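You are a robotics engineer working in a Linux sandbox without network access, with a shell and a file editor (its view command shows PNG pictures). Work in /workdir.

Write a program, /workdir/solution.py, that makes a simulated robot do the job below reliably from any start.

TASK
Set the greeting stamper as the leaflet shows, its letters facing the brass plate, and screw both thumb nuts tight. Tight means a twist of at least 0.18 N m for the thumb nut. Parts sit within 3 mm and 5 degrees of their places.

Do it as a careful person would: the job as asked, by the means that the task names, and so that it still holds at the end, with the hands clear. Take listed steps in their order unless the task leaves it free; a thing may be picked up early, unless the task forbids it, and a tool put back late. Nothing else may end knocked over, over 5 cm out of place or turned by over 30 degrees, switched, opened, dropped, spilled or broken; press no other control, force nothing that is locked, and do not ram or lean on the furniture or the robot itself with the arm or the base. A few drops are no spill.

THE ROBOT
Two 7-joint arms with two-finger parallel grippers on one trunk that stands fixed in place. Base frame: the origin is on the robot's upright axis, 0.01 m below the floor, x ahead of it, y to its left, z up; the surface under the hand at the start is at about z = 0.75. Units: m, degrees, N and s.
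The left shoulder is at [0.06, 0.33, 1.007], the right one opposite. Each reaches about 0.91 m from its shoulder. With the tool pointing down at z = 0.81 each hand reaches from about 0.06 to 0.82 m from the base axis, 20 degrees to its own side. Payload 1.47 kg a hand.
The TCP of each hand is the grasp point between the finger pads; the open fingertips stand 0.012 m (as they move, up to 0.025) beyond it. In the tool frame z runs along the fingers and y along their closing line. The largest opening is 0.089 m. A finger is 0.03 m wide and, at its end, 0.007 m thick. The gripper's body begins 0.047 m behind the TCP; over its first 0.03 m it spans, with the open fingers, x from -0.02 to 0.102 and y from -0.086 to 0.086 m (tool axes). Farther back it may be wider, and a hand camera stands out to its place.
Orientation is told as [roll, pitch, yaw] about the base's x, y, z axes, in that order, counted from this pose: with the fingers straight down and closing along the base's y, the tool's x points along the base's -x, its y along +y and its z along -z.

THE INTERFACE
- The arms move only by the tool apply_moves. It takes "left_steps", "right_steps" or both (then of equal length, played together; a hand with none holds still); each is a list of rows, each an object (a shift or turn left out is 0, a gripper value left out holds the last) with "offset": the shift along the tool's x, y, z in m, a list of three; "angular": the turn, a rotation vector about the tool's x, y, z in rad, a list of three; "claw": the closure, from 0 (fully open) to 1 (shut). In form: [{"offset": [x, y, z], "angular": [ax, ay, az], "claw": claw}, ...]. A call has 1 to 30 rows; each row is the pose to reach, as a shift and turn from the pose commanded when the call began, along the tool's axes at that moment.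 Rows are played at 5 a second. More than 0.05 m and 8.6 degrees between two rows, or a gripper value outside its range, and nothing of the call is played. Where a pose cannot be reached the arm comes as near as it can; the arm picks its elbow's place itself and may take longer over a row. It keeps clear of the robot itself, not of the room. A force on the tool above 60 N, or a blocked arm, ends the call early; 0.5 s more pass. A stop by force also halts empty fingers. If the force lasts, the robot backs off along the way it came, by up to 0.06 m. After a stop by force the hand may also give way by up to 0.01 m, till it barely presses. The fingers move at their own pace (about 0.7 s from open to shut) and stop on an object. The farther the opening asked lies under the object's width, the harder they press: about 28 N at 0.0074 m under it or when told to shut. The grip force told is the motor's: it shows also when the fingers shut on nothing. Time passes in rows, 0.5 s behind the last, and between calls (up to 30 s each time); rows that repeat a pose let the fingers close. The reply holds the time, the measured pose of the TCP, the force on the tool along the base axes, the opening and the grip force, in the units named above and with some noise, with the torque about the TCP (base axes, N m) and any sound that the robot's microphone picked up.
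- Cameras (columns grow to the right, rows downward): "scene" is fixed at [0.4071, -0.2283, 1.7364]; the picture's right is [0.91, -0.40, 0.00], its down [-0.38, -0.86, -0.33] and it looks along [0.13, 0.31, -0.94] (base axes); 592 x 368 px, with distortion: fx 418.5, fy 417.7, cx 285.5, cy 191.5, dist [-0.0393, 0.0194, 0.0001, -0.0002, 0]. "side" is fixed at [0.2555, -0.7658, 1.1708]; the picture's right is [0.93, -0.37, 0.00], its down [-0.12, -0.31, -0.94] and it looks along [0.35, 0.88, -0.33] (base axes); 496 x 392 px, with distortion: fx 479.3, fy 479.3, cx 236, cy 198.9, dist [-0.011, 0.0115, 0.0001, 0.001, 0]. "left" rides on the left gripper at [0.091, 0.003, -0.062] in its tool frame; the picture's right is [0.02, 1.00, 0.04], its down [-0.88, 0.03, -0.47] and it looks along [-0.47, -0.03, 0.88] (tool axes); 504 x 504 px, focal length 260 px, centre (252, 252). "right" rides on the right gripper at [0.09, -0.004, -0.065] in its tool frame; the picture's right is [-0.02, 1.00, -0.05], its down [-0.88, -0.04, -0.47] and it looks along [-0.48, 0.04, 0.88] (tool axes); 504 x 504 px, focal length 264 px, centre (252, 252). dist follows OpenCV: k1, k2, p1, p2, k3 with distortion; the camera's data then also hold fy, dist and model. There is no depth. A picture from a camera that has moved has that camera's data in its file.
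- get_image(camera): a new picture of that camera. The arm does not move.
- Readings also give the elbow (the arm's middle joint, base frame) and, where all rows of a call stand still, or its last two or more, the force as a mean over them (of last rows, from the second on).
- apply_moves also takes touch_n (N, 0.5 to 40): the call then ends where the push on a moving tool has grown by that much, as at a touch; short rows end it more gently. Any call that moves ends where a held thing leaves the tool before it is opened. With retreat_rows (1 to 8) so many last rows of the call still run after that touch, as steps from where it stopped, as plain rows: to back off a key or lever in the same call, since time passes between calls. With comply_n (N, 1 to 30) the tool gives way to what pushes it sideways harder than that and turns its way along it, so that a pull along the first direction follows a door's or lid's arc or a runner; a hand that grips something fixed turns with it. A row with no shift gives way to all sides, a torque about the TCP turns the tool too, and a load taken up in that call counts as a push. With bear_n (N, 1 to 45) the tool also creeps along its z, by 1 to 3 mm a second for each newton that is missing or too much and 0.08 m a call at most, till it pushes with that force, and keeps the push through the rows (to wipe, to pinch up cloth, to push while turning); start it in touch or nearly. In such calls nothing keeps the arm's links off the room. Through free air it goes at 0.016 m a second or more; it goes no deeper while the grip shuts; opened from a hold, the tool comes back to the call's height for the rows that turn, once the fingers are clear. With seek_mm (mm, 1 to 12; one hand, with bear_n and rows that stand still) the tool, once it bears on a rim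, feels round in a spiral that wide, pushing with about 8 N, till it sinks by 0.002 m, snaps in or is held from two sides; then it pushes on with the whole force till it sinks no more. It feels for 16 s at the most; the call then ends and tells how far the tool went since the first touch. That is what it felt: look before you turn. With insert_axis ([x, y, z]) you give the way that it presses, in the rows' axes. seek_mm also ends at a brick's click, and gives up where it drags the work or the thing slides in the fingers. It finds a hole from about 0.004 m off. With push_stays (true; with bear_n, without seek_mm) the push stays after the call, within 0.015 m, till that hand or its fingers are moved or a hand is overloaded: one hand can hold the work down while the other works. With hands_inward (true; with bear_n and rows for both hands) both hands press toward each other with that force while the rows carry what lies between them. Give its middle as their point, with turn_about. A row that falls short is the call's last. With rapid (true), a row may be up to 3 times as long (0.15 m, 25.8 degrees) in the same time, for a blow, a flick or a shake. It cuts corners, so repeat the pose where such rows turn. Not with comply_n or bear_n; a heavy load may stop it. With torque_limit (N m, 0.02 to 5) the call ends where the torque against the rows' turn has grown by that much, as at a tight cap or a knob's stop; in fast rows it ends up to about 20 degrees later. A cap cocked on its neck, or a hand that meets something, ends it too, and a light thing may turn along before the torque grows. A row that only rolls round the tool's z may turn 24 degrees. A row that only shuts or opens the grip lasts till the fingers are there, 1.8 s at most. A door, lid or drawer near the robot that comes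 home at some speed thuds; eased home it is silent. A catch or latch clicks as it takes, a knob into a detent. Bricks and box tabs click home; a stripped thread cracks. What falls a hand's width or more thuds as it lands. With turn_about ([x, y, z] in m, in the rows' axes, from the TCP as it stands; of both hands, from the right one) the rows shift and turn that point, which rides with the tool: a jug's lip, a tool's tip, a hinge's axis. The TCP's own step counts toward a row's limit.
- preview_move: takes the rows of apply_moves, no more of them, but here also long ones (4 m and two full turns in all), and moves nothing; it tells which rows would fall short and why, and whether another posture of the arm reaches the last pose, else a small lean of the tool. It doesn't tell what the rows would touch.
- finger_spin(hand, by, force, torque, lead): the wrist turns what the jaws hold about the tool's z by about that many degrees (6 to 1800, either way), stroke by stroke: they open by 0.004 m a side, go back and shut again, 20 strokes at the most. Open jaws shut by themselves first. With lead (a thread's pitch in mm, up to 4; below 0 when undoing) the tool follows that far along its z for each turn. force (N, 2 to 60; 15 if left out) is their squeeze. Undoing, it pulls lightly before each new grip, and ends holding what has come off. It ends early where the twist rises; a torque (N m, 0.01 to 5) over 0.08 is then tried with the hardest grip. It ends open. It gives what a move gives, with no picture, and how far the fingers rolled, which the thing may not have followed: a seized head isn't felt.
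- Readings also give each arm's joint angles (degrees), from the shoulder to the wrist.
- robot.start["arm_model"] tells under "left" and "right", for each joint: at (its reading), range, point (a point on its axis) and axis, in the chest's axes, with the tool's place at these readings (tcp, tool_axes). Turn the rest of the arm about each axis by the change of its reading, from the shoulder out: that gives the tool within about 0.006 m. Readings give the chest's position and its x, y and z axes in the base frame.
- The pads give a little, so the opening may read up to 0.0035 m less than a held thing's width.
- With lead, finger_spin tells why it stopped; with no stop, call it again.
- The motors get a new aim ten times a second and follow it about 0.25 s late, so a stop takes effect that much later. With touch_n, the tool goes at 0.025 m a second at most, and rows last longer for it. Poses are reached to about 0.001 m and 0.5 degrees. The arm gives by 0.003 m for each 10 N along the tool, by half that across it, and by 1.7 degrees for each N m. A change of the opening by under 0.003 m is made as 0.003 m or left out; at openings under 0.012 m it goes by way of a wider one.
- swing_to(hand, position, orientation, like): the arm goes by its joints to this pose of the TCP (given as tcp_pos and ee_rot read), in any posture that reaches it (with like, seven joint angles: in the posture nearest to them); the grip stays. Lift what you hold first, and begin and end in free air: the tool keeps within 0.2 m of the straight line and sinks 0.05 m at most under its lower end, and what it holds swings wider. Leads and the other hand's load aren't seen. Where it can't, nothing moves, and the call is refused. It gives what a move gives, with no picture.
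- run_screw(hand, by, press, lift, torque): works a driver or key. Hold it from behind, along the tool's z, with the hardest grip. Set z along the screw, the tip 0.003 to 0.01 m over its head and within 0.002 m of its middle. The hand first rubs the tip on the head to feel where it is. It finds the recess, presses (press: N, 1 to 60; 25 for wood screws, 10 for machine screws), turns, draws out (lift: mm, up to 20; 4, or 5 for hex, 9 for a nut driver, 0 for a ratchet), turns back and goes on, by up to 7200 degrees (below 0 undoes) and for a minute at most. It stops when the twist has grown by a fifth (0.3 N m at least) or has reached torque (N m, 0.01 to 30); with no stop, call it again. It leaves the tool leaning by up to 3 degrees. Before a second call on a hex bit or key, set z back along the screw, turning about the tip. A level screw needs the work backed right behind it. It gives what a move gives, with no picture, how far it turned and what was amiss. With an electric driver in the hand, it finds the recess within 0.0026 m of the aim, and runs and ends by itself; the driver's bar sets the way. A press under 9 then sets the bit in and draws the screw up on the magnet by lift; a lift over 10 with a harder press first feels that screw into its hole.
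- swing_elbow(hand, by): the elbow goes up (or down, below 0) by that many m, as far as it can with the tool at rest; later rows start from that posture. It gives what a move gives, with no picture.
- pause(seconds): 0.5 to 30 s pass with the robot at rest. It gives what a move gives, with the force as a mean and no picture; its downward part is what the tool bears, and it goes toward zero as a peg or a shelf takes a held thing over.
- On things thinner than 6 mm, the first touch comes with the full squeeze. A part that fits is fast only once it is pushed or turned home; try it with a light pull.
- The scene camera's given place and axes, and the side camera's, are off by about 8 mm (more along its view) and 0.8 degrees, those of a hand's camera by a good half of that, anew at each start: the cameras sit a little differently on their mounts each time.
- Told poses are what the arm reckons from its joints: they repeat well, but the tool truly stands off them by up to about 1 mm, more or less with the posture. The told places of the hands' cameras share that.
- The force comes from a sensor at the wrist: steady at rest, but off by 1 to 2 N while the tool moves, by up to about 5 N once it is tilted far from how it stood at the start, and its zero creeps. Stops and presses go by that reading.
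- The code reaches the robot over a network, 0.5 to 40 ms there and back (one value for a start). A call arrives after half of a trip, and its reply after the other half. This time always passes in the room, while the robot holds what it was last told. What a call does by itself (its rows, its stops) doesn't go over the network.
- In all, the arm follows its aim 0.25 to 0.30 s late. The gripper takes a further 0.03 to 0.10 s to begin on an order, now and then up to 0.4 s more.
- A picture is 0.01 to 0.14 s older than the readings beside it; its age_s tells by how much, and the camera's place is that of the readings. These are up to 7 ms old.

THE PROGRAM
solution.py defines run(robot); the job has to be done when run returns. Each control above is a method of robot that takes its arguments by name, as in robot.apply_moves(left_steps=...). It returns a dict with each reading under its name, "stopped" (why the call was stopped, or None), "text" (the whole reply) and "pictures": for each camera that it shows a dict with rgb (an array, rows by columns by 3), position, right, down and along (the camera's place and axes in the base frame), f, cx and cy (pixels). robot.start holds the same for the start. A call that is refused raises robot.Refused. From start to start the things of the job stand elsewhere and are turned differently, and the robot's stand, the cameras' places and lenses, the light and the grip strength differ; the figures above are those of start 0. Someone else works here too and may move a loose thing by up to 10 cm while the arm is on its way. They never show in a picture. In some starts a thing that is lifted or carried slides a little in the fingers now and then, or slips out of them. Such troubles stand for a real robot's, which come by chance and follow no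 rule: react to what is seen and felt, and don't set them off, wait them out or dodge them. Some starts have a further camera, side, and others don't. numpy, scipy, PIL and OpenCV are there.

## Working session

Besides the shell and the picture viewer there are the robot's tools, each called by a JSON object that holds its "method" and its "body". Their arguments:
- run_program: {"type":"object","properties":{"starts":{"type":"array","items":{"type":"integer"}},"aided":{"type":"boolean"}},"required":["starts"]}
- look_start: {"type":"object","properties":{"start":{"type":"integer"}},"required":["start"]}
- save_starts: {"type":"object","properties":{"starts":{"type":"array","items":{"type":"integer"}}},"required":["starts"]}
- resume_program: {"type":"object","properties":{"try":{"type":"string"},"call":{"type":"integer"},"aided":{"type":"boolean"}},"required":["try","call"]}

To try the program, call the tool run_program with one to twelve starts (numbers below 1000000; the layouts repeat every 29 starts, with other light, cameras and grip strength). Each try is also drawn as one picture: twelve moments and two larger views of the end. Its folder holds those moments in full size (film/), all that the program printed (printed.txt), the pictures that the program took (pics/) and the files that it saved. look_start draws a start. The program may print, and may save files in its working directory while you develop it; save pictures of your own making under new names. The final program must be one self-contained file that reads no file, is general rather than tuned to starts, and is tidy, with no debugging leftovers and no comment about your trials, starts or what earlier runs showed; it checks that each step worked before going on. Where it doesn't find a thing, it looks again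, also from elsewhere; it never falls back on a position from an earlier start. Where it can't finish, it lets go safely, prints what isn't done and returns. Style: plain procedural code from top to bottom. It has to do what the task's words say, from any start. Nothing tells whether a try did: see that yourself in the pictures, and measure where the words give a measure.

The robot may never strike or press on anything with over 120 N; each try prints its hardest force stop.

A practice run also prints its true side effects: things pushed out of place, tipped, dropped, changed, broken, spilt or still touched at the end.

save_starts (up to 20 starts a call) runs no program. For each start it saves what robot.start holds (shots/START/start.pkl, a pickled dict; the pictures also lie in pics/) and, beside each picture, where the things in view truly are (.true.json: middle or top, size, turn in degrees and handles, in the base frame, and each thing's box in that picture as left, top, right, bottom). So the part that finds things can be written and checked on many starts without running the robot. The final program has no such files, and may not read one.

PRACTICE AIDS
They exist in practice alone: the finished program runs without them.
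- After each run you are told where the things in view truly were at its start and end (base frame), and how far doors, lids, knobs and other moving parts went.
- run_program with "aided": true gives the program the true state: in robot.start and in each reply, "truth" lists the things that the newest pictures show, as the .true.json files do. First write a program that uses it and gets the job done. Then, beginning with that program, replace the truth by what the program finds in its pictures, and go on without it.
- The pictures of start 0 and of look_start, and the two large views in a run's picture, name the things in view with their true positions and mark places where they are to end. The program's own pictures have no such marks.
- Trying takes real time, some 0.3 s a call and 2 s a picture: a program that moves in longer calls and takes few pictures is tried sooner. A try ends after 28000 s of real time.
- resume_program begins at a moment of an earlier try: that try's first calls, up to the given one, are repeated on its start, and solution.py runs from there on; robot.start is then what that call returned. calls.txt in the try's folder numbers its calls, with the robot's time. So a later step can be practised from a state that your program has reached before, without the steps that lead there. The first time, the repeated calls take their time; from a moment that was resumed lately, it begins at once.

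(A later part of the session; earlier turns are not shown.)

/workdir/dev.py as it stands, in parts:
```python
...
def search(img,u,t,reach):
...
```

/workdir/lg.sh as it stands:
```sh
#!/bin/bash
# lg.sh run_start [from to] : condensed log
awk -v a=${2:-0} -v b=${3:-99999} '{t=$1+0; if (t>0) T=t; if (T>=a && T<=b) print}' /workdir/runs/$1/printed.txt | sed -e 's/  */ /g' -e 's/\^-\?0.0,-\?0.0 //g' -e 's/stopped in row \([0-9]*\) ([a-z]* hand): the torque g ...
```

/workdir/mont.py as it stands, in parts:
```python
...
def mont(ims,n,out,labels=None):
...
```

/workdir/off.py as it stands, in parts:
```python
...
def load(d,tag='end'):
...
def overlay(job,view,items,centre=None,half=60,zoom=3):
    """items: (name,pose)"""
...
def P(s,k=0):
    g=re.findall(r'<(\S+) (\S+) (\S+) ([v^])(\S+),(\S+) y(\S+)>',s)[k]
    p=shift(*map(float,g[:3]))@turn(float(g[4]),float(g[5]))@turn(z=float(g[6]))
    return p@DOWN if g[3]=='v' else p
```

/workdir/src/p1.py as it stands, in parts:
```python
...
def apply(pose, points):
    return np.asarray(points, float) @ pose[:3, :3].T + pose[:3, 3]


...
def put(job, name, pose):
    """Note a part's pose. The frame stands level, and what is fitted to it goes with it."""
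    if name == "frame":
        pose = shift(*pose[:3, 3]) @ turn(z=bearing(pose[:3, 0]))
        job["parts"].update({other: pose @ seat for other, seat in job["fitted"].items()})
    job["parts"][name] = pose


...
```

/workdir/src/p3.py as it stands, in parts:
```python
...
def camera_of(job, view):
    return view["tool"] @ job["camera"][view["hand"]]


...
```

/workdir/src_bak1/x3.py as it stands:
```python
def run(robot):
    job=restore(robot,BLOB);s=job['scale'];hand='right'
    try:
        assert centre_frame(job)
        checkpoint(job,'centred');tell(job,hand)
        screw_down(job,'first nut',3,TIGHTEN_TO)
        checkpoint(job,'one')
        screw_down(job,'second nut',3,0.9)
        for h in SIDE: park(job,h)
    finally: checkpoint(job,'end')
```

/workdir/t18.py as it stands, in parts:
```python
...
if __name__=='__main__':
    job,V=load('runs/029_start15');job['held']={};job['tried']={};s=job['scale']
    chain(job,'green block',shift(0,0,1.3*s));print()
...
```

```bash
cd /workdir && W=190 ./lg.sh 029_start1 476 720 | grep -v "fit_part.*blue"
```

```text
 476 creep right <669.1 -30.1 793.6 v1.2,0.1 y-84.1> -> 1.40 <669.2 -30.2 795.0 v0.9,0.2 y-84.3>[-0.5, -0.4, 2.6]
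 476 insert right -> True 
 486 fit_part (view62) frame -> (<665.2 1.6 751.7 y-84.2> 0.82) 
 486 fit_part (view62) orange block -> (<667.6 -22.8 753.5 ^0.1,-0.7 y-84.5> 0.98) 
 486 is_seated orange block <24.6 0.0 1.3 y0.0> -> True 
 486 fit_in orange block -> True 
CHECKPOINT blue 485.7
 486 is_seated blue block <49.3 0.0 1.3 y0.0> -> False 
 486 choose_grip blue block -> (right <7.0 0.0 42.5 v-0.0,0.0 y0.0> 28.74) 
 497 creep right <486.6 147.8 788.1 v-0.0,-0.0 y-80.4> -> 0.36 <486.9 147.8 788.3 v0.2,-0.1 y-80.4>[0.3, 0.1, 0.1]
 498 pick right blue block -> True (blue block <6.9 -0.1 42.6 v-0.0,0.0 y0.0>) w28.8
 504 check_hold -> True <6.3 -0.0 42.6 v-0.0,0.0 y0.0> w28.8
 504 fit_part (view64) frame -> (<665.1 1.5 751.6 y-84.0> 0.93) 
 508 check_hold -> True <6.3 -0.0 42.6 v-0.0,0.0 y0.0> w28.8
 508 fit_part (view65) frame -> (<665.1 5.9 752.0 y-84.2> 0.94) 
 512 creep right <670.7 -49.4 794.4 v-0.0,0.0 y-84.2> -> 17.50 <671.1 -49.4 811.9 v-0.1,-0.2 y-84.3>[0.2, 0.0, 0.3]
 516 check_hold -> True <6.3 0.0 42.6 v-0.0,0.0 y0.0> w28.8
 516 fit_part (view66) frame -> (<665.3 5.4 751.8 y-84.2> 0.90) 
 519 creep right <671.0 -49.8 794.2 v-0.0,0.0 y-84.1> -> 17.76 <671.2 -49.6 812.0 v-0.1,-0.2 y-84.3>[0.2, 0.0, 0.6]
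 523 check_hold -> True <6.4 0.0 42.5 v-0.0,0.1 y0.0> w28.8
 523 fit_part (view67) frame -> (<665.4 5.5 752.0 y-84.2> 0.92) 
 526 creep right <670.9 -48.8 794.3 v-0.1,0.0 y-84.1> -> 17.46 <671.3 -48.7 811.8 v0.4,0.0 y-83.7>[-0.1, -0.4, 0.6]
 530 check_hold -> True <6.4 0.1 42.5 v-0.0,0.1 y0.0> w28.8
 530 fit_part (view68) frame -> (<665.4 6.8 751.8 y-84.1> 0.91) 
 534 creep right <671.2 -49.5 794.2 v-0.1,0.0 y-84.0> -> 17.62 <671.8 -49.3 811.8 v0.3,0.0 y-84.2>[-0.1, 0.0, 0.7]
 537 check_hold -> True <6.3 0.1 42.5 v-0.0,0.1 y0.0> w28.8
 537 fit_part (view69) frame -> (<665.6 6.6 751.8 y-84.1> 0.96) 
 541 creep right <672.2 -48.5 794.1 v-0.1,0.0 y-84.0> -> 17.79 <673.1 -48.2 811.9 v0.2,-0.1 y-84.1>[0.0, -0.1, 0.7]
 544 check_hold -> True <6.4 0.1 42.5 v-0.0,0.2 y0.0> w28.8
 544 fit_part (view70) frame -> (<665.5 6.6 751.9 y-84.0> 0.92) 
 548 creep right <670.2 -48.8 794.3 v-0.2,0.0 y-84.0> -> 17.65 <670.1 -48.3 811.9 v-0.0,0.0 y-83.6>[0.2, 0.0, 0.7]
 549 insert right -> False 
 554 creep right <596.6 -124.5 802.3 v-0.2,-0.0 y-75.0> -> 0.29 <596.4 -124.7 802.4 v-0.1,-0.0 y-74.9>[0.1, -0.1, -0.1]
 558 creep right <596.6 -124.5 791.3 v-0.2,-0.0 y-75.0> -> 2.50 <596.4 -124.4 793.8 v-0.1,-0.0 y-74.9>[0.2, -0.1, 0.4]
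 564 set_aside right -> None 
 572 fit_any_pose (view71 view72) blue block -> <594.7 -118.5 751.1 y-75.0> 
 572 examine blue block <594.8 -118.3 751.3 ^0.1,-0.0 y-74.9> -> True <594.7 -118.5 751.1 y-75.0>
 572 locate blue block -> True 
 572 is_seated blue block <49.3 0.0 1.3 y0.0> -> False 
 572 choose_grip blue block -> (right <7.0 0.0 42.5 v-0.0,0.0 y0.0> 28.74) 
 584 creep right <596.4 -124.9 793.7 v-0.0,0.0 y-74.5> -> 0.30 <596.3 -124.6 793.8 v0.0,0.3 y-74.4>[0.1, -0.2, 0.2]
 586 pick right blue block -> True (blue block <7.0 0.1 42.8 v-0.0,0.0 y0.0>) w28.8
 591 check_hold -> True <6.3 0.1 42.8 v-0.0,-0.1 y-0.0> w28.8
 591 fit_part (view74) frame -> (<665.9 3.2 752.0 y-84.2> 0.96) 
 594 check_hold -> True <6.3 0.0 42.7 v-0.0,-0.1 y-0.0> w28.8
 594 fit_part (view75) frame -> (<666.1 3.7 751.9 y-84.1> 0.91) 
 599 creep right <671.8 -51.7 794.5 v0.1,0.0 y-84.1> -> 10.74 <671.5 -52.1 805.2 v-0.1,-0.0 y-84.3>[0.0, -0.1, 0.0]
 602 check_hold -> True <6.2 0.0 42.7 v-0.0,-0.1 y-0.1> w28.8
 602 fit_part (view76) frame -> (<666.2 4.2 751.8 y-84.1> 0.96) 
 607 creep right <672.0 -51.1 794.4 v0.1,0.0 y-84.1> -> 11.22 <671.9 -51.4 805.6 v-0.1,0.1 y-84.2>[0.3, -0.3, 0.1]
 610 check_hold -> True <6.2 0.0 42.7 v-0.0,-0.1 y-0.1> w28.8
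 610 fit_part (view77) frame -> (<665.9 4.1 751.8 y-84.1> 0.94) 
 615 creep right <671.5 -50.2 794.4 v0.1,0.0 y-84.2> -> 15.35 <672.3 -50.1 809.7 v0.4,-0.2 y-83.8>[0.1, 0.0, 0.5]
 618 check_hold -> True <6.2 0.0 42.7 v-0.0,-0.2 y-0.1> w28.8
 618 fit_part (view78) frame -> (<666.1 4.3 751.9 y-84.1> 0.94) 
 622 creep right <671.9 -51.9 794.4 v0.1,0.1 y-84.2> -> 11.69 <672.1 -51.6 806.1 v0.3,-0.1 y-84.3>[0.0, -0.3, 0.0]
 626 check_hold -> True <6.2 0.0 42.7 v-0.0,-0.2 y-0.1> w28.8
 626 fit_part (view79) frame -> (<666.5 4.3 751.8 y-84.1> 0.91) 
 630 creep right <673.3 -50.9 794.3 v0.2,0.1 y-84.2> -> 12.64 <672.9 -51.0 806.9 v0.3,-0.1 y-84.3>[-0.1, -0.5, 0.2]
 634 check_hold -> True <6.2 0.0 42.7 v-0.1,-0.2 y-0.1> w28.8
 634 fit_part (view80) frame -> (<666.4 4.6 751.8 y-84.0> 0.90) 
 639 creep right <671.3 -50.8 794.2 v0.2,0.1 y-84.1> -> 0.96 <671.0 -50.5 795.1 v-0.1,-0.1 y-83.8>[-0.4, -0.3, 1.9]
 639 insert right -> True 
 649 fit_part (view81) frame -> (<665.4 4.8 751.5 y-84.3> 0.81) 
 649 is_seated blue block <49.3 0.0 1.3 y0.0> -> True 
 649 fit_in blue block -> True [6s] 
CHECKPOINT cover 649.0
 649 is_seated cover <0.0 0.0 32.6 y0.0> -> False 
 649 choose_grip cover -> (left <1.2 2.1 60.1 v-8.7,5.0 y60.0> 30.79) 
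 661 fit_part (view82) cover -> (<767.3 69.1 751.1 y101.5> 0.90) 
 667 creep left <765.0 69.9 811.2 v-3.2,-9.5 y161.5> -> 0.55 <764.7 69.4 811.4 v-3.4,-9.5 y161.6>[0.4, -0.1, 0.0]
 668 pick left cover -> True (cover <-8.1 -0.3 59.9 v-0.0,-10.0 y60.0>) w30.4
 673 fit_part (view83) cover -> (<665.3 4.6 822.3 ^0.2,0.0 y95.9> 0.84) 
 673 fit_part (view83) cover -> (<665.6 4.4 823.0 ^0.1,0.1 y95.9> 0.90) 
 673 check_hold -> True <-8.3 -0.3 59.9 v0.0,-10.1 y59.9> w30.4
 673 fit_part (view83) frame -> (<665.8 4.6 751.9 y-84.2> 0.87) 
 677 fit_part (view84) cover -> (<665.5 4.5 808.1 ^0.3,0.0 y95.9> 0.78) 
 677 fit_part (view84) cover -> (<665.8 4.2 808.8 ^0.2,0.0 y95.9> 0.88) 
 677 check_hold -> True <-8.3 -0.3 59.8 v0.1,-10.1 y59.9> w30.4
 677 fit_part (view84) frame -> (<665.7 4.5 752.0 y-84.2> 0.77) 
 684 creep left <663.5 5.2 843.5 v-4.2,-9.1 y155.7> -> 1.28 <664.3 4.9 844.5 v-4.1,-9.1 y155.8>[0.0, -0.2, 0.6]
 684 insert left -> True [2s] 
 695 fit_part (view85) frame -> (<665.6 4.8 751.9 y-84.2> 0.80) 
 695 fit_part (view85) cover -> (<665.7 4.0 784.6 ^0.0,0.1 y95.9> 0.92) 
 695 is_seated cover <0.0 0.0 32.6 y0.0> -> True 
 695 fit_in cover -> True [3s] 
CHECKPOINT second 695.2
 695 is_seated second nut <-80.1 0.0 48.9 y0.0> -> False 
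 695 choose_grip second nut -> (right <2.3 0.6 31.1 v5.2,-19.3 y-165.0> 26.69) 
 706 fit_part (view86) second nut -> (<821.6 -127.1 751.1 y-0.0> 0.76) 
 712 creep right <823.9 -126.5 782.2 v5.2,-19.3 y-165.0> -> 0.68 <824.4 -126.9 782.0 v5.2,-19.2 y-165.0>[1.1, 0.3, 0.2]
 714 pick right second nut -> True (second nut <-12.7 0.0 28.2 v0.0,-20.0 y-165.0>) w26.5
 715 insert right -> False 
```

```bash
cd /workdir && grep -l seek_mm -r src* runs/*/calls.txt 2>/dev/null | head; W=190 ./lg.sh 023_start27 285 392 | grep -v "fit_part.*red"
```

```text
 285 creep left <432.5 -13.8 788.9 v0.0,0.0 y152.3> -> 0.43 <432.9 -13.7 788.7 v-0.0,-0.2 y152.6>[0.3, -0.5, 0.3]
 287 pick left red block -> True (red block <-0.4 0.1 40.7 v-0.0,0.0 y180.0>) w26.4
 293 check_hold -> True <-0.2 0.1 40.8 v0.0,0.0 y180.0> w26.4
 293 fit_part (view42) frame -> (<686.7 46.9 754.0 y-105.1> 0.86) 
 297 check_hold -> True <-0.1 0.0 40.8 v0.0,0.0 y180.0> w26.4
 297 fit_part (view43) frame -> (<686.9 47.0 753.2 y-105.1> 0.81) 
 301 creep left <698.7 90.2 793.7 v0.0,0.0 y74.8> -> 12.42 <698.9 89.9 806.1 v0.1,0.1 y74.7>[0.3, -0.6, 0.2]
 304 check_hold -> True <-0.1 0.0 40.8 v0.1,0.1 y179.9> w26.4
 304 fit_part (view44) frame -> (<687.0 47.1 753.0 y-105.1> 0.77) 
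 308 creep left <698.7 90.3 793.5 v0.1,0.0 y74.8> -> 11.72 <698.7 89.6 805.2 v0.1,0.1 y74.7>[0.3, -0.3, 0.3]
 312 check_hold -> True <-0.1 -0.0 40.8 v0.1,0.1 y179.9> w26.4
 312 fit_part (view45) frame -> (<687.1 47.0 753.3 y-105.2> 0.82) 
 316 creep left <698.6 89.2 793.8 v0.1,0.1 y74.7> -> 11.69 <699.1 89.3 805.5 v0.1,0.1 y74.7>[0.7, -0.1, 0.2]
 320 check_hold -> True <-0.1 -0.0 40.8 v0.1,0.1 y179.9> w26.4
 320 fit_part (view46) frame -> (<687.4 47.0 753.0 y-105.3> 0.85) 
 324 creep left <699.5 91.1 793.5 v0.1,0.1 y74.6> -> 12.61 <699.1 90.0 806.1 v0.1,0.2 y74.7>[-0.3, -0.7, 0.8]
 327 check_hold -> True <-0.1 -0.0 40.8 v0.1,0.2 y179.9> w26.4
 327 fit_part (view47) frame -> (<687.7 47.8 753.3 y-105.3> 0.79) 
 331 creep left <698.6 91.2 793.8 v0.2,0.1 y74.6> -> 15.49 <699.1 91.5 809.3 v0.1,0.1 y74.7>[0.0, -0.1, 1.0]
 334 check_hold -> True <-0.2 -0.1 40.8 v0.1,0.2 y179.9> w26.4
 334 fit_part (view48) frame -> (<687.6 47.8 753.3 y-105.4> 0.83) 
 339 creep left <700.5 90.6 793.8 v0.2,0.1 y74.5> -> 12.91 <700.4 90.4 806.7 v0.1,0.1 y74.7>[0.1, -0.5, 0.3]
 339 insert left -> False 
 345 creep left <637.3 152.4 802.6 v0.2,0.1 y74.9> -> 0.39 <637.3 152.8 802.4 v0.1,0.1 y74.7>[0.4, -0.1, 0.1]
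 348 creep left <637.3 152.4 791.6 v0.2,0.1 y74.9> -> 2.75 <637.5 152.4 794.3 v0.1,0.1 y74.7>[0.5, -0.3, 0.3]
 354 set_aside left -> None 
 362 examine red block <637.6 152.6 753.5 ^-0.1,0.0 y-105.2> -> True <637.7 153.6 753.1 y-106.0>
 362 locate red block -> True 
 362 is_seated red block <-45.0 0.0 1.2 y0.0> -> False 
 362 choose_grip red block -> (left <0.0 0.0 41.0 v-0.0,0.0 y0.0> 26.24) 
 374 creep left <637.8 153.3 794.1 v0.0,-0.0 y-105.3> -> 0.40 <637.6 153.4 794.5 v0.1,-0.1 y-105.1>[0.2, -0.2, 0.2]
 375 pick left red block -> True (red block <-0.1 -0.1 41.3 v-0.0,0.0 y0.0>) w26.4
 380 check_hold -> True <0.1 -0.1 41.3 v0.0,-0.0 y-0.0> w26.4
 380 fit_part (view52) frame -> (<688.0 47.8 753.9 y-105.4> 0.93) 
 384 check_hold -> True <0.2 -0.1 41.3 v0.0,0.0 y-0.0> w26.4
 384 fit_part (view53) frame -> (<687.8 48.1 753.6 y-105.4> 0.92) 
 390 creep left <699.8 91.2 794.6 v-0.0,-0.0 y-105.4> -> 0.93 <699.9 91.5 795.5 v0.1,-0.1 y-105.7>[1.5, 0.1, 2.9]
 390 insert left -> True 
```

```bash
cd /workdir && cat > t19.py <<'E'
from off import *
job,V=load('runs/029_start1','blue')
job['held']['right']=('blue block',P('<6.3 -0.0 42.6 v-0.0,0.0 y0.0>'))
ims=[]
for n,s in ((64,'<665.1 1.5 751.6 ^0.0,0.0 y-84.0>'),(65,'<665.1 5.9 752.0 ^0.0,0.0 y-84.2>'),(75,'<666.1 3.7 751.9 ^0.0,0.0 y-84.1>'),(80,'<666.4 4.6 751.8 ^0.0,0.0 y-84.0>')):
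    put(job,'frame',P(s));job['parts']['blue block']=V[n]['tool']@job['held']['right'][1]
    cam=camera_of(job,V[n])
    ims.append(overlay(job,V[n],[('frame',P(s)),('blue block',job['parts']['blue block'])],apply(cam,(0,0,100)),252,1.6))
mont(ims,2,'v/a.png')
E
python t19.py
```

```text
(no output)
```

View /workdir/v/a.png

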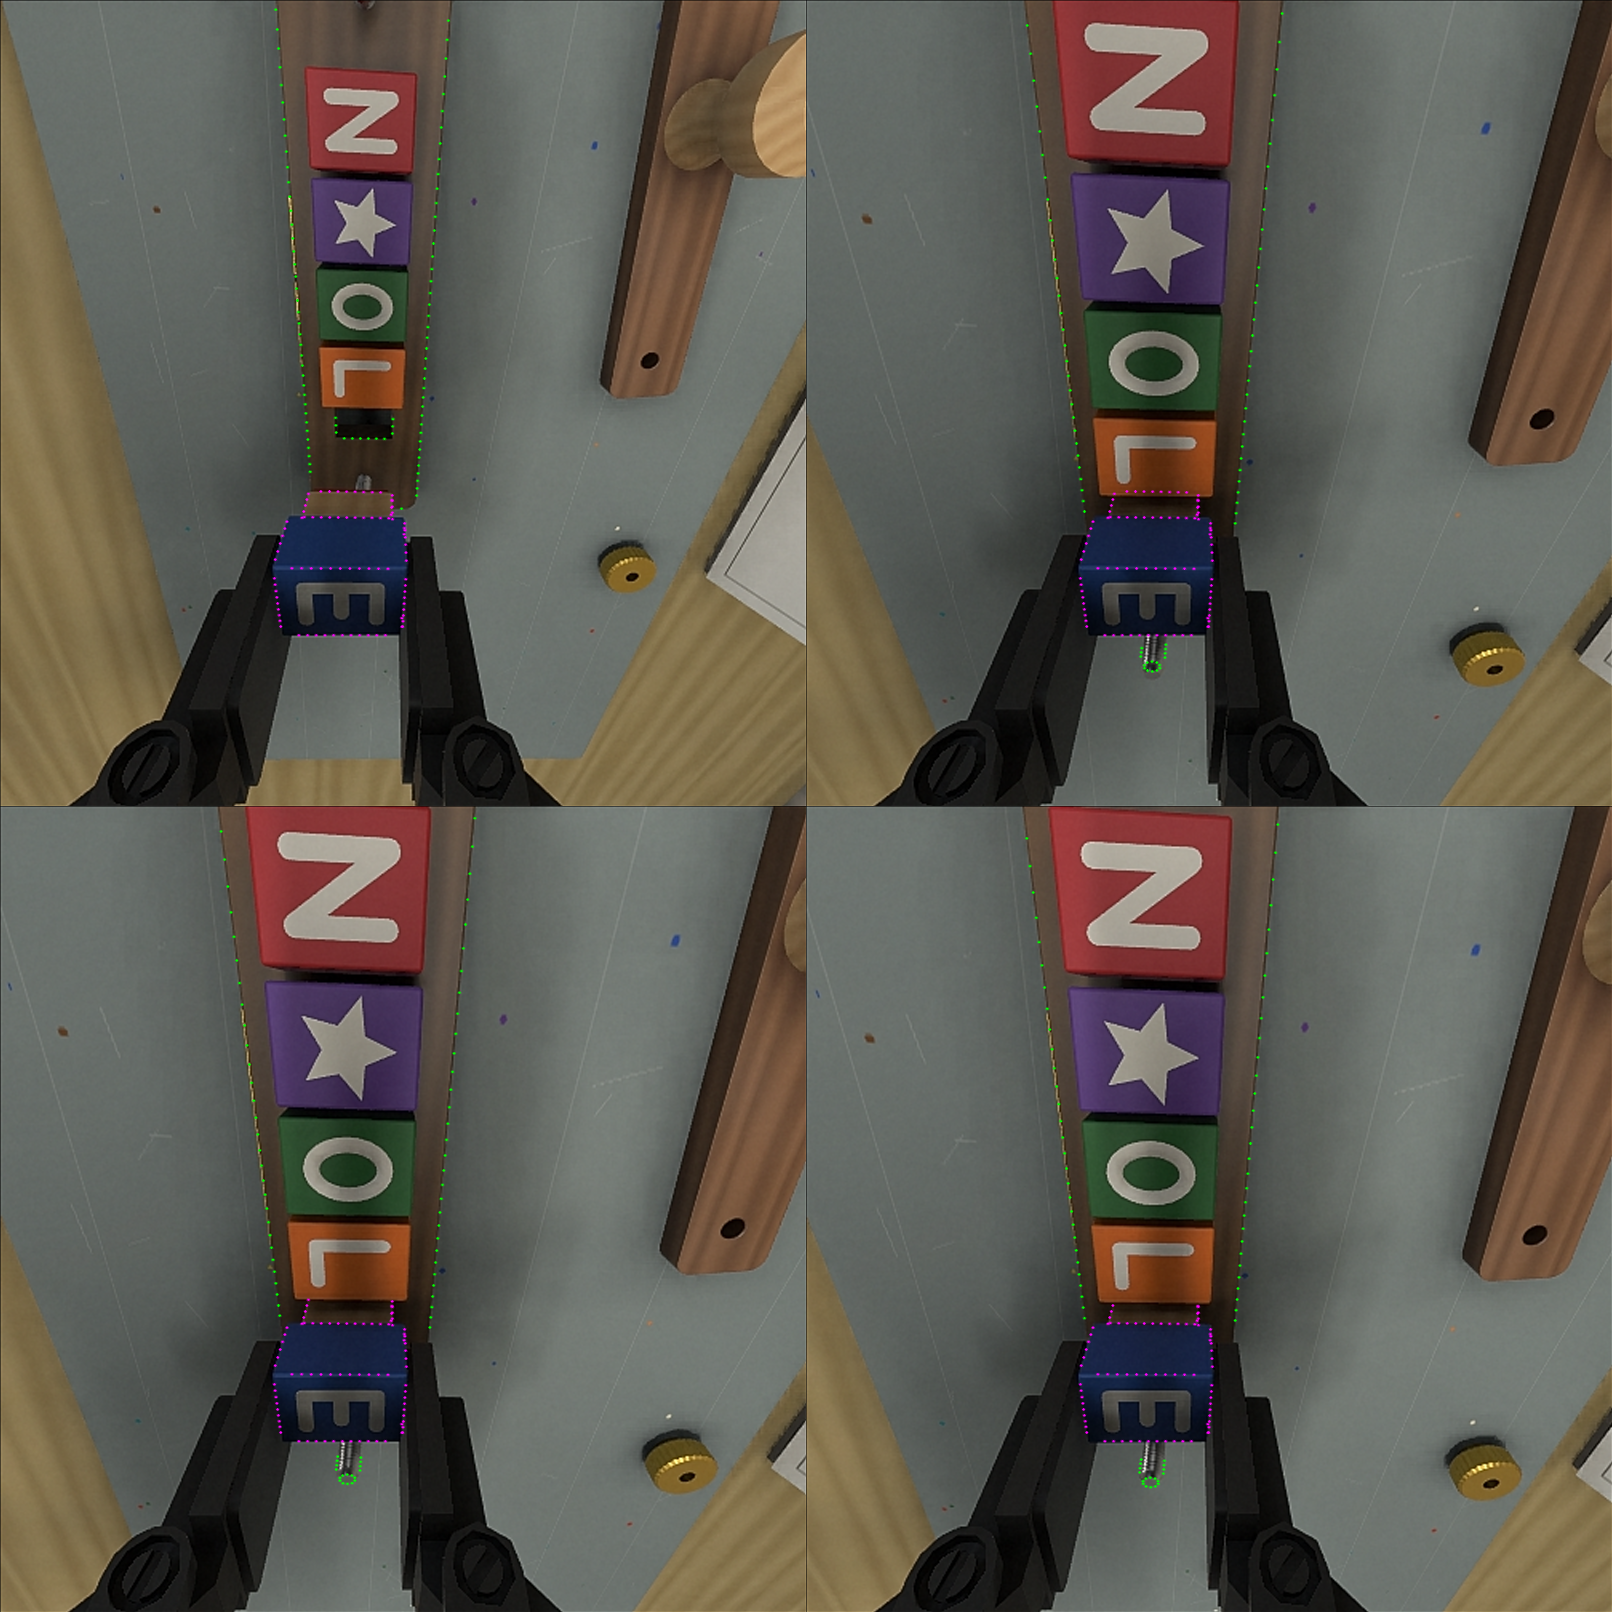

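```bash
cd /workdir && cat mkres.py; cat src/x3.py; awk '$0 ~ / (50[7-9]|51[0-3]|59[3-9]|600)\./' runs/029_start1/calls.txt | cut -c1-160; echo; awk '$0 ~ / (29[7-9]|30[0-2])\./' runs/023_start27/calls.txt | cut -c1-160
```

```text
import sys,zlib,base64,os,pickle
J=pickle.load(open(sys.argv[1],'rb'));J.pop('views',None)
blob=base64.b64encode(zlib.compress(pickle.dumps(J))).decode()
os.system('./build.sh '+sys.argv[2]);open('solution.py','a').write('\nBLOB=%r\n'%blob)
_run=run;_begin=begin;_fit=fit_in;_stroke=stroke
def begin(robot):
    DEV['job']=_begin(robot);return DEV['job']
def fit_in(job,name,seat):
    checkpoint(job,name.split()[0]);return _fit(job,name,seat)
_ro=read_order
def read_order(job):
    job['order']=job.get('order') or _ro(job);return job['order']
_tn=tighten_nuts
def tighten_nuts(job):
    checkpoint(job,'nuts');return _tn(job)
def stroke(job,hand,start,goal,step,**o):
    r=_stroke(job,hand,start,goal,step,**o)
    if step<10: print('~%.0f'%(100*job['reply'][hand+'_moment'][2]),end=' ')
    return r
def run(robot):
    try: _run(robot)
    finally: checkpoint(DEV['job'],'end')
def begin(robot):
    job=DEV['job']=restore(robot,BLOB);job.setdefault('tried',{});job['twists']=dict.fromkeys(NUTS,0.);return job
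study_table=study_frame=find_plate=lambda job:True
_loc=locate;_fit2=fit_in
def locate(job,name): return name in job['fitted'] or (name in job['examined'] and sys._getframe(1).f_code.co_name=='assemble') or _loc(job,name)
def fit_in(job,name,seat): return name in job['fitted'] or _fit2(job,name,seat)
302 507.3 s apply_moves
303 508.3 s pause
304 508.3 s get_image
305 510.0 s apply_moves
306 512.4 s apply_moves
307 513.2 s apply_moves
368 593.5 s apply_moves
369 594.5 s pause
370 594.5 s get_image
371 595.7 s apply_moves
372 598.9 s apply_moves
373 599.6 s apply_moves
374 600.4 s apply_moves

164 298.1 s apply_moves
165 300.9 s apply_moves
166 301.7 s apply_moves
167 302.4 s apply_moves
```

```bash
cd /workdir && cat > solution.py <<'E'
import numpy as np
def show(robot,r,hand):
    print(r['clock'],r[hand+'_tcp_pos'],r[hand+'_ee_rot'],r[hand+'_force'],r[hand+'_width'],'| stopped:',r['stopped'],'|',' / '.join(l for l in r['text'].split('\n') if not l.startswith(('left_','right_','chest','clock','truth')) and 'allow a turn' not in l)[:500])
    T=robot.get_image(camera=hand).get('truth',[])
    print('     ',[(t['name'][-12:],t['centre'],t['yaw'],t.get('tilt')) for t in T if 'frame' in t['name'] or 'blue' in t['name'] or 'red' in t['name']])
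def run(robot):
    r=robot.pause(seconds=0.5)
    hand=min(('left','right'),key=lambda h:r[h+'_tcp_pos'][2])
    show(robot,r,hand)
    r=robot.apply_moves(**{hand+'_steps':[{'offset':[0,0,0]}]*3},bear_n=8,seek_mm=3)
    show(robot,r,hand)
    r=robot.pause(seconds=1)
    show(robot,r,hand)
E
```

```text
(no output)
```

{"method": "resume_program", "body": {"try": "029_start1", "call": 372, "aided": true}}

```text
start 1: the program ran to its end; ended at 619 s after 6 calls; force stops 0; side effects: gs e is still touched; picture: runs/030_start1/film.png
truly, at the start (base frame, m): stamper frame middle [0.664, 0.001, 0.777], turned -84.0 degrees; red type block middle [0.585, -0.204, 0.767], turned -136.0 degrees; purple type block middle [0.571, 0.253, 0.767], turned 103.0 degrees; green type block middle [0.742, 0.311, 0.767], turned -160.0 degrees; orange type block middle [0.635, -0.293, 0.767], turned 172.0 degrees; blue type block middle [0.486, 0.154, 0.761], turned -80.0 degrees; stamper cover middle [0.767, 0.069, 0.78], turned 102.0 degrees; thumb nut middle [0.822, -0.127, 0.758], turned 142.0 degrees; thumb nut middle [0.662, -0.195, 0.758], turned -100.0 degrees; stamper parts board middle [0.702, 0.027, 0.749], turned -86.0 degrees
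truly, at the end (base frame, m): stamper frame middle [0.666, 0.007, 0.777], turned -83.0 degrees; red type block middle [0.66, 0.056, 0.769], turned -83.0 degrees; purple type block middle [0.663, 0.031, 0.769], turned -83.0 degrees; green type block middle [0.666, 0.007, 0.769], turned -83.0 degrees; orange type block middle [0.669, -0.017, 0.769], turned -83.0 degrees; blue type block middle [0.672, -0.042, 0.769], turned -84.0 degrees; stamper cover middle [0.767, 0.069, 0.78], turned 102.0 degrees; thumb nut middle [0.822, -0.127, 0.758], turned 142.0 degrees; thumb nut middle [0.735, -0.223, 0.758], turned -101.0 degrees; stamper parts board middle [0.702, 0.028, 0.749], turned -86.0 degrees; stamper leaflet middle [0.961, 0.079, 0.878], turned -86.0 degrees; painted t-shirt middle [0.617, 0.594, 0.778], its own corners (two of the hem, then the upper outer ends) [[0.696, 0.604, 0.747], [0.625, 0.59, 0.747], [0.561, 0.688, 0.747], [0.677, 0.521, 0.747]], the middle of its top edge [0.532, 0.61, 0.751], 20% lying open; carousel parts board middle [0.542, 0.016, 0.394], turned 94.0 degrees; carousel base middle [0.504, 0.013, 0.411], turned 94.0 degrees; carousel vane middle [0.49, -0.185, 0.422], turned 94.0 degrees; vane holder middle [0.57, -0.238, 0.414], turned 94.0 degrees
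599.9 [0.6719, -0.0515, 0.8062] [0.0, 0.0, -84.3] [0.3, -0.2, -0.1] 0.0288 | stopped: None | 
      [('tamper frame', [0.666, 0.004, 0.777], -84.0, 0), ('d type block', [0.661, 0.053, 0.769], -84.0, 0), ('e type block', [0.671, -0.045, 0.78], -84.0, 0)]
617.7 [0.6719, -0.0482, 0.7946] [0.3, 0.1, -83.8] [-0.8, -6.1, 8.3] 0.0288 | stopped: None | the right tool went since the first touch: [-0.0002, 0.0029, -0.0007]
      [('tamper frame', [0.666, 0.007, 0.777], -83.0, 0), ('d type block', [0.66, 0.056, 0.769], -83.0, 0), ('e type block', [0.672, -0.042, 0.769], -84.0, 0)]
619.2 [0.672, -0.0478, 0.7946] [0.4, 0.1, -83.8] [-0.5, -5.4, 8.3] 0.0288 | stopped: None | 
      [('tamper frame', [0.666, 0.007, 0.777], -83.0, 0), ('d type block', [0.66, 0.056, 0.769], -83.0, 0), ('e type block', [0.672, -0.042, 0.769], -84.0, 0)]
```

{"method": "resume_program", "body": {"try": "023_start27", "call": 165, "aided": true}}

```text
start 27: the program ran to its end; ended at 306 s after 6 calls; force stops 0; side effects: gs n is still touched; picture: runs/031_start27/film.png
truly, at the start (base frame, m): stamper frame middle [0.694, 0.046, 0.777], turned -105.0 degrees; red type block middle [0.432, -0.014, 0.762], turned -28.0 degrees; blue type block middle [0.741, 0.246, 0.768], turned 147.0 degrees; green type block middle [0.697, 0.294, 0.768], turned 135.0 degrees; orange type block middle [0.537, -0.102, 0.762], turned -7.0 degrees; purple type block middle [0.643, 0.076, 0.768], turned -132.0 degrees; stamper cover middle [0.822, 0.053, 0.78], turned -135.0 degrees; thumb nut middle [0.822, -0.147, 0.76], turned -141.0 degrees; thumb nut middle [0.718, -0.264, 0.76], turned 82.0 degrees
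truly, at the end (base frame, m): stamper frame middle [0.686, 0.047, 0.777], turned -105.0 degrees; red type block middle [0.697, 0.091, 0.769], turned -105.0 degrees; blue type block middle [0.741, 0.246, 0.768], turned 147.0 degrees; green type block middle [0.697, 0.294, 0.768], turned 135.0 degrees; orange type block middle [0.537, -0.102, 0.762], turned -7.0 degrees; purple type block middle [0.643, 0.076, 0.768], turned -132.0 degrees; stamper cover middle [0.822, 0.053, 0.78], turned -135.0 degrees; thumb nut middle [0.822, -0.147, 0.76], turned -141.0 degrees; thumb nut middle [0.767, -0.191, 0.76], turned 81.0 degrees; stamper parts board middle [0.736, 0.032, 0.751], turned -103.0 degrees; stamper leaflet middle [1.002, -0.005, 0.881], turned -103.0 degrees
301.9 [0.6993, 0.0898, 0.8066] [0.1, -0.1, 74.7] [0.3, -0.5, 0.3] 0.0264 | stopped: None | 
      [('tamper frame', [0.687, 0.046, 0.777], -105.0, 0), ('d type block', [0.699, 0.09, 0.78], -105.0, 0), ('e type block', [0.741, 0.246, 0.768], 147.0, 0)]
304.8 [0.6974, 0.0909, 0.7956] [0.0, 0.2, 74.7] [0.1, -0.2, 0.7] 0.0264 | stopped: stopped in row 3 (left hand): it sank and bears again, or is held from two sides; the commanded pose is now the measured one | the left tool went since the first touch: [-0.002, 0.0009, -0.0107] / stopped in row 3 (left hand): it sank and bears again, or is held from two sides; the commanded pose is now the measured one
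      [('tamper frame', [0.686, 0.047, 0.777], -105.0, 0), ('d type block', [0.697, 0.091, 0.769], -105.0, 0), ('e type block', [0.741, 0.246, 0.768], 147.0, 0)]
306.4 [0.6974, 0.0909, 0.7956] [0.0, 0.2, 74.7] [0.1, -0.2, 0.5] 0.0264 | stopped: None | 
      [('tamper frame', [0.686, 0.047, 0.777], -105.0, 0), ('d type block', [0.697, 0.091, 0.769], -105.0, 0), ('e type block', [0.741, 0.246, 0.768], 147.0, 0)]
```

```bash
cd /workdir && cat > ins.py <<'E'
import glob,re,sys
for f in sorted(glob.glob('runs/0*/printed.txt')):
    if f.split('/')[1]<sys.argv[1]: continue
    out=[];on=False
    for l in open(f):
        if 'CHECKPOINT nuts' in l: break
        m=re.search(r'pick (\w+) (.*?) -> True',l)
        if m and m[2]!='frame': out.append([m[2][:3]+m[1][0].upper()]);on=True
        m=re.search(r'creep \w+ <.*?> -> (\S+)',l)
        if m and on: out[-1].append('%.1f'%float(m[1]))
        m=re.search(r'feel_in .*-> (\S+)',l)
        if m and on: out[-1].append('S'+m[1])
        m=re.search(r'insert \w+ -> (\w)',l)
        if m: on=False;out[-1].append(m[1])
    if out: print(f.split('/')[1],' '.join(o[0]+':'+','.join(o[1:]) for o in out if len(o)>2))
E
python ins.py 016
```

```text
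016_start7 covR:1.0,0.7
017_start7 secR:1.3,T
018_start7 secR:1.9,T
019_start7 
020_start7 
021_start7 firR:0.6,0.4
022_start0 redL:0.9,T purL:1.7,T greL:1.7,T oraL:1.9,T bluL:1.9,T covL:1.5,T firL:0.3,T secL:0.6,T
022_start12 redR:1.1,T purL:0.9,T greL:0.5,T bluL:16.2,16.9,1.9,T oraL:2.1,T covR:2.0,T secR:3.0,3.0,3.8,3.8,F
022_start26 redL:1.4,T purL:1.7,T greL:0.8,T
022_start3 redL:9.8,10.6,10.5,10.2,10.1,11.4,F redL:1.2,T purL:11.1,14.6,14.6,0.8,T greL:1.1,T oraL:1.4,T bluL:1.2,T covR:1.3,T firR:2.3,T secL:1.8,T
023_start1 redR:1.2,T purL:1.4,T greL:1.7,T oraR:12.5,16.9,1.2,T bluR:16.0,0.8,T covL:1.5,T secL:1.1,T firR:3.9,T
023_start12 redR:1.3,T purL:1.1,T greL:1.2,T bluL:1.4,T oraL:1.4,T covR:1.0,T secR:2.1,T firL:2.1,T
023_start15 redR:1.7,T oraR:1.6,T greL:1.9,T bluR:2.1,T purR:16.7,17.5,17.4,2.2,T covL:18.6,10.8,F covR:1.6,T firR:3.5,T
023_start22 redL:1.0,T oraL:1.4,T greL:1.1,T bluL:0.9,T purL:1.6,T covL:1.8,T firL:2.7,T secL:2.9,T
023_start26 redL:1.2,T purL:2.4,T greL:0.8,T bluL:0.7,T oraL:15.6,16.1,16.1,15.8,15.8,16.1,F oraL:12.0,1.7,T covL:18.1,18.1,17.7,1.0,T secL:0.6,T
023_start27 redL:12.4,11.7,11.7,12.6,15.5,12.9,F redL:0.9,T bluL:1.2,T greL:11.5,11.5,1.4,T oraL:11.6,2.1,T purL:11.7,16.5,16.2,16.3,15.8,16.7,F purL:13.8,1.1,T covL:1.6,T firL:1.7,T secR:1.4,T
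024_start12 
025_start12 
026_start26 firL:0.3,T
027_start15 firR:1.2,T secR:1.6,T
029_start1 redR:1.4,T purL:16.9,17.2,2.8,T greL:12.3,13.0,1.7,T oraR:12.0,17.0,15.9,1.4,T bluR:17.5,17.8,17.5,17.6,17.8,17.6,F bluR:10.7,11.2,15.3,11.7,12.6,1.0,T covL:1.3,T secL:1.0,T firR:1.4,T
029_start15 redR:2.1,T oraR:14.1,F oraR:1.4,T
```

```bash
cd /workdir && cat > callno.py <<'E'
import re,sys
run=sys.argv[1]
C=[(int(l.split()[0]),float(l.split()[1]),l.split()[3]) for l in open(f'runs/{run}/calls.txt') if l[0].isdigit()]
name=''
for l in open(f'runs/{run}/printed.txt'):
    m=re.search(r'pick (\w+) (.*?) -> True',l)
    if m: name=m[2]
    m=re.search(r'^ *(\d+) +creep \w+ (<.*?>) -> (\S+) +(<.*?>)',l)
    if m and float(m[3])>3:
        t=float(m[1]);k=[i for i,c in enumerate(C) if abs(c[1]-t)<=0.55]
        k=max(k,key=lambda i:C[i][1]-C[i-1][1])
        print(run,name,'call',C[k][0],t,m[2],m[3],m[4])
E
for r in 023_start26 023_start15 029_start1; do python callno.py $r; done
```

```text
023_start26 purple block call 168 308.0 <559.3 141.1 778.9 v-0.0,0.0 y-135.0> 4.38 <559.0 140.9 783.3 v-0.1,-0.0 y-134.9>
023_start26 blue block call 260 491.0 <569.9 89.0 771.2 v-0.0,-30.0 y0.0> 4.42 <569.6 89.5 775.6 v-0.1,-30.1 y0.1>
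023_start26 orange block call 317 586.0 <667.5 97.0 782.6 v1.6,1.1 y-54.6> 15.56 <667.6 96.3 798.1 v1.7,0.9 y-54.6>
023_start26 orange block call 324 593.0 <668.1 96.2 781.8 v1.6,1.1 y-54.3> 16.10 <668.7 95.6 797.9 v1.7,1.0 y-54.1>
023_start26 orange block call 331 600.0 <667.8 96.4 781.9 v1.6,1.1 y-54.4> 16.11 <668.5 95.6 798.0 v1.7,1.0 y-54.1>
023_start26 orange block call 338 607.0 <668.3 96.3 782.0 v1.6,1.1 y-54.2> 15.82 <669.4 95.6 797.8 v1.7,1.0 y-54.1>
023_start26 orange block call 345 615.0 <668.4 97.4 782.2 v1.6,1.1 y-54.4> 15.78 <669.0 97.3 798.0 v1.7,0.9 y-54.6>
023_start26 orange block call 352 622.0 <667.5 95.3 782.0 v1.6,1.1 y-54.2> 16.06 <668.1 94.8 798.0 v1.7,1.1 y-54.1>
023_start26 orange block call 386 686.0 <585.3 82.7 779.2 v0.0,0.0 y60.0> 5.37 <585.3 82.6 784.6 v-0.0,0.0 y59.9>
023_start26 orange block call 414 728.0 <669.3 94.9 782.1 v0.1,0.0 y-54.4> 11.97 <669.7 95.0 794.1 v0.1,0.2 y-54.3>
023_start26 cover call 470 826.0 <641.1 139.0 827.9 v-0.0,0.1 y-142.9> 18.11 <641.9 138.5 846.0 v-0.2,-0.2 y-142.8>
023_start26 cover call 477 835.0 <641.2 139.3 827.9 v-0.1,0.1 y-142.7> 18.11 <642.1 138.6 846.0 v-0.2,0.1 y-142.7>
023_start26 cover call 484 843.0 <641.7 139.3 827.9 v-0.0,0.2 y-143.2> 17.71 <642.2 139.3 845.6 v-0.4,-0.3 y-143.1>
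023_start15 red block call 174 313.0 <517.8 -75.3 768.2 v29.0,-7.8 y75.0> 4.30 <517.3 -75.5 772.5 v29.0,-8.0 y74.8>
023_start15 orange block call 252 469.0 <535.9 -44.1 767.7 v-21.2,21.2 y-135.0> 3.52 <535.7 -43.9 771.2 v-21.5,21.2 y-135.0>
023_start15 purple block call 361 656.0 <591.1 -161.9 778.3 v0.0,0.0 y-95.5> 16.66 <591.6 -162.0 794.9 v0.2,-0.0 y-95.2>
023_start15 purple block call 368 662.0 <591.3 -161.3 778.1 v-1.8,0.2 y-95.4> 17.51 <592.0 -161.1 795.6 v-1.7,0.2 y-95.6>
023_start15 purple block call 375 669.0 <591.4 -161.1 777.8 v-1.8,0.2 y-95.4> 17.43 <592.1 -161.2 795.2 v-1.6,0.2 y-95.3>
023_start15 cover call 408 724.0 <598.4 -114.0 824.2 v-1.0,-10.0 y174.4> 18.57 <598.6 -114.5 842.8 v-1.0,-10.2 y174.3>
023_start15 cover call 415 734.0 <598.2 -113.8 824.1 v-1.2,-10.0 y173.0> 10.75 <597.4 -117.3 834.2 v-1.1,-10.8 y172.7>
023_start15 first nut call 505 887.0 <608.3 -38.6 809.9 v-0.0,-0.0 y-142.6> 3.51 <608.6 -38.2 813.4 v0.0,0.1 y-142.5>
029_start1 purple block call 180 325.0 <662.9 19.4 793.5 v-2.0,-0.2 y-84.1> 16.86 <663.0 19.6 810.4 v-1.9,-0.3 y-83.9>
029_start1 purple block call 187 332.0 <662.9 19.3 793.4 v-2.0,-0.2 y-84.1> 17.17 <663.2 18.9 810.6 v-1.9,-0.3 y-83.9>
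029_start1 green block call 220 387.0 <666.1 -5.9 793.4 v-0.0,0.0 y-84.4> 12.32 <666.2 -5.6 805.7 v0.1,0.1 y-84.4>
029_start1 green block call 227 395.0 <666.3 -5.9 793.4 v0.0,0.0 y-84.2> 12.99 <666.2 -5.9 806.4 v0.1,0.0 y-84.0>
029_start1 orange block call 261 452.0 <668.2 -28.5 794.1 v0.0,0.0 y-84.1> 11.99 <668.8 -28.6 806.1 v-0.1,-0.0 y-84.0>
029_start1 orange block call 268 459.0 <668.2 -25.4 794.3 v0.0,0.0 y-84.0> 17.04 <670.0 -25.3 811.2 v0.2,0.0 y-83.9>
029_start1 orange block call 275 467.0 <668.8 -28.2 793.6 v1.2,0.1 y-84.0> 15.91 <669.2 -28.5 809.5 v1.4,0.1 y-83.9>
029_start1 blue block call 306 512.0 <670.7 -49.4 794.4 v-0.0,0.0 y-84.2> 17.50 <671.1 -49.4 811.9 v-0.1,-0.2 y-84.3>
029_start1 blue block call 313 519.0 <671.0 -49.8 794.2 v-0.0,0.0 y-84.1> 17.76 <671.2 -49.6 812.0 v-0.1,-0.2 y-84.3>
029_start1 blue block call 320 526.0 <670.9 -48.8 794.3 v-0.1,0.0 y-84.1> 17.46 <671.3 -48.7 811.8 v0.4,0.0 y-83.7>
029_start1 blue block call 327 534.0 <671.2 -49.5 794.2 v-0.1,0.0 y-84.0> 17.62 <671.8 -49.3 811.8 v0.3,0.0 y-84.2>
029_start1 blue block call 334 541.0 <672.2 -48.5 794.1 v-0.1,0.0 y-84.0> 17.79 <673.1 -48.2 811.9 v0.2,-0.1 y-84.1>
029_start1 blue block call 341 548.0 <670.2 -48.8 794.3 v-0.2,0.0 y-84.0> 17.65 <670.1 -48.3 811.9 v-0.0,0.0 y-83.6>
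029_start1 blue block call 372 599.0 <671.8 -51.7 794.5 v0.1,0.0 y-84.1> 10.74 <671.5 -52.1 805.2 v-0.1,-0.0 y-84.3>
029_start1 blue block call 379 607.0 <672.0 -51.1 794.4 v0.1,0.0 y-84.1> 11.22 <671.9 -51.4 805.6 v-0.1,0.1 y-84.2>
029_start1 blue block call 386 615.0 <671.5 -50.2 794.4 v0.1,0.0 y-84.2> 15.35 <672.3 -50.1 809.7 v0.4,-0.2 y-83.8>
029_start1 blue block call 393 622.0 <671.9 -51.9 794.4 v0.1,0.1 y-84.2> 11.69 <672.1 -51.6 806.1 v0.3,-0.1 y-84.3>
029_start1 blue block call 400 630.0 <673.3 -50.9 794.3 v0.2,0.1 y-84.2> 12.64 <672.9 -51.0 806.9 v0.3,-0.1 y-84.3>
```

```bash
cd /workdir && python - <<'E'
s=open('solution.py').read()
s=s.replace("if 'frame' in t['name'] or 'blue' in t['name'] or 'red' in t['name']","if 'frame' in t['name'] or np.linalg.norm(np.array(t['centre'])-r[hand+'_tcp_pos'])<0.036")
open('solution.py','w').write(s)
E
```

```text
(no output)
```

{"method": "resume_program", "body": {"try": "023_start26", "call": 317, "aided": true}}

```text
start 26: the program ran to its end; ended at 596 s after 6 calls; force stops 0; side effects: gs l is still touched; picture: runs/032_start26/film.png
truly, at the start (base frame, m): stamper frame middle [0.637, 0.137, 0.763], turned -55.0 degrees; red type block middle [0.59, 0.319, 0.754], turned -144.0 degrees; purple type block middle [0.67, -0.218, 0.754], turned -149.0 degrees; green type block middle [0.603, -0.063, 0.754], turned -70.0 degrees; blue type block middle [0.527, 0.087, 0.751], turned 141.0 degrees; orange type block middle [0.528, 0.317, 0.754], turned 96.0 degrees; stamper cover middle [0.767, 0.361, 0.766], turned 94.0 degrees; thumb nut middle [0.762, -0.024, 0.746], turned -89.0 degrees; thumb nut middle [0.84, -0.131, 0.746], turned -47.0 degrees; stamper parts board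 middle [0.694, 0.112, 0.737], turned -78.0 degrees; painted t-shirt middle [0.533, 0.661, 0.766], its own corners (two of the hem, then the upper outer ends) [[0.609, 0.682, 0.735], [0.54, 0.658, 0.735], [0.464, 0.747, 0.735], [0.602, 0.597, 0.735]], the middle of its top edge [0.446, 0.665, 0.739], 20% lying open
truly, at the end (base frame, m): stamper frame middle [0.634, 0.136, 0.763], turned -55.0 degrees; red type block middle [0.608, 0.174, 0.756], turned -55.0 degrees; purple type block middle [0.621, 0.155, 0.756], turned -56.0 degrees; green type block middle [0.634, 0.136, 0.756], turned -55.0 degrees; blue type block middle [0.647, 0.117, 0.756], turned -55.0 degrees; orange type block middle [0.66, 0.099, 0.756], turned -55.0 degrees; stamper cover middle [0.767, 0.361, 0.766], turned 94.0 degrees; thumb nut middle [0.762, -0.024, 0.746], turned -89.0 degrees; thumb nut middle [0.815, -0.181, 0.746], turned -53.0 degrees; stamper parts board middle [0.695, 0.112, 0.737], turned -78.0 degrees; stamper leaflet middle [0.956, 0.168, 0.866], turned -78.0 degrees
586.8 [0.6678, 0.0964, 0.798] [0.2, 1.9, -54.6] [0.6, 0.5, 1.7] 0.0264 | stopped: None | 
      [('tamper frame', [0.637, 0.137, 0.763], -55.0, 0), ('e type block', [0.662, 0.103, 0.77], -55.0, 2)]
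594.0 [0.6664, 0.0928, 0.7836] [0.0, 1.7, -54.6] [0.2, 0.2, 0.8] 0.0264 | stopped: stopped in row 3 (left hand): it sank and bears again, or is held from two sides; the commanded pose is now the measured one | the left tool went since the first touch: [-0.0019, -0.0032, -0.0143] / stopped in row 3 (left hand): it sank and bears again, or is held from two sides; the commanded pose is now the measured one
      [('tamper frame', [0.634, 0.136, 0.763], -55.0, 0), ('e type block', [0.66, 0.099, 0.756], -55.0, 2)]
595.6 [0.6664, 0.0928, 0.7836] [0.0, 1.8, -54.6] [0.3, 0.3, 0.3] 0.0264 | stopped: None | 
      [('tamper frame', [0.634, 0.136, 0.763], -55.0, 0), ('e type block', [0.66, 0.099, 0.756], -55.0, 2)]
```

{"method": "resume_program", "body": {"try": "023_start26", "call": 470, "aided": true}}

```text
start 26: the program ran to its end; ended at 848 s after 6 calls; force stops 0; side effects: gs o is still touched; gs e is still touched; picture: runs/033_start26/film.png
truly, at the start (base frame, m): stamper frame middle [0.637, 0.137, 0.763], turned -55.0 degrees; red type block middle [0.59, 0.319, 0.754], turned -144.0 degrees; purple type block middle [0.67, -0.218, 0.754], turned -149.0 degrees; green type block middle [0.603, -0.063, 0.754], turned -70.0 degrees; blue type block middle [0.527, 0.087, 0.751], turned 141.0 degrees; orange type block middle [0.528, 0.317, 0.754], turned 96.0 degrees; stamper cover middle [0.767, 0.361, 0.766], turned 94.0 degrees; thumb nut middle [0.762, -0.024, 0.746], turned -89.0 degrees; thumb nut middle [0.84, -0.131, 0.746], turned -47.0 degrees; stamper parts board middle [0.694, 0.112, 0.737], turned -78.0 degrees; painted t-shirt middle [0.533, 0.661, 0.766], its own corners (two of the hem, then the upper outer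 ends) [[0.609, 0.682, 0.735], [0.54, 0.658, 0.735], [0.464, 0.747, 0.735], [0.602, 0.597, 0.735]], the middle of its top edge [0.446, 0.665, 0.739], 20% lying open
truly, at the end (base frame, m): stamper frame middle [0.638, 0.137, 0.763], turned -55.0 degrees; red type block middle [0.612, 0.174, 0.755], turned -55.0 degrees; purple type block middle [0.625, 0.156, 0.755], turned -54.0 degrees; green type block middle [0.638, 0.137, 0.755], turned -54.0 degrees; blue type block middle [0.651, 0.118, 0.755], turned -55.0 degrees; orange type block middle [0.665, 0.1, 0.767], turned -55.0 degrees; stamper cover middle [0.767, 0.361, 0.766], turned 94.0 degrees; thumb nut middle [0.762, -0.024, 0.746], turned -89.0 degrees; thumb nut middle [0.815, -0.182, 0.746], turned -53.0 degrees; stamper parts board middle [0.695, 0.112, 0.737], turned -78.0 degrees; stamper leaflet middle [0.956, 0.168, 0.866], turned -78.0 degrees
826.0 [0.6414, 0.1395, 0.8472] [0.2, -0.1, -142.9] [0.6, 0.2, 0.1] 0.016 | stopped: None | 
      [('tamper frame', [0.638, 0.137, 0.763], -55.0, 0)]
846.2 [0.6446, 0.139, 0.7967] [0.3, 0.1, -142.9] [2.4, 4.0, 7.1] 0.016 | stopped: None | the left tool went since the first touch: [0.0024, 0.0002, 0.0]
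      [('tamper frame', [0.638, 0.137, 0.763], -55.0, 0)]
847.7 [0.6444, 0.1387, 0.7967] [0.3, 0.1, -142.9] [2.4, 3.7, 6.9] 0.016 | stopped: None | 
      [('tamper frame', [0.638, 0.137, 0.763], -55.0, 0)]
```

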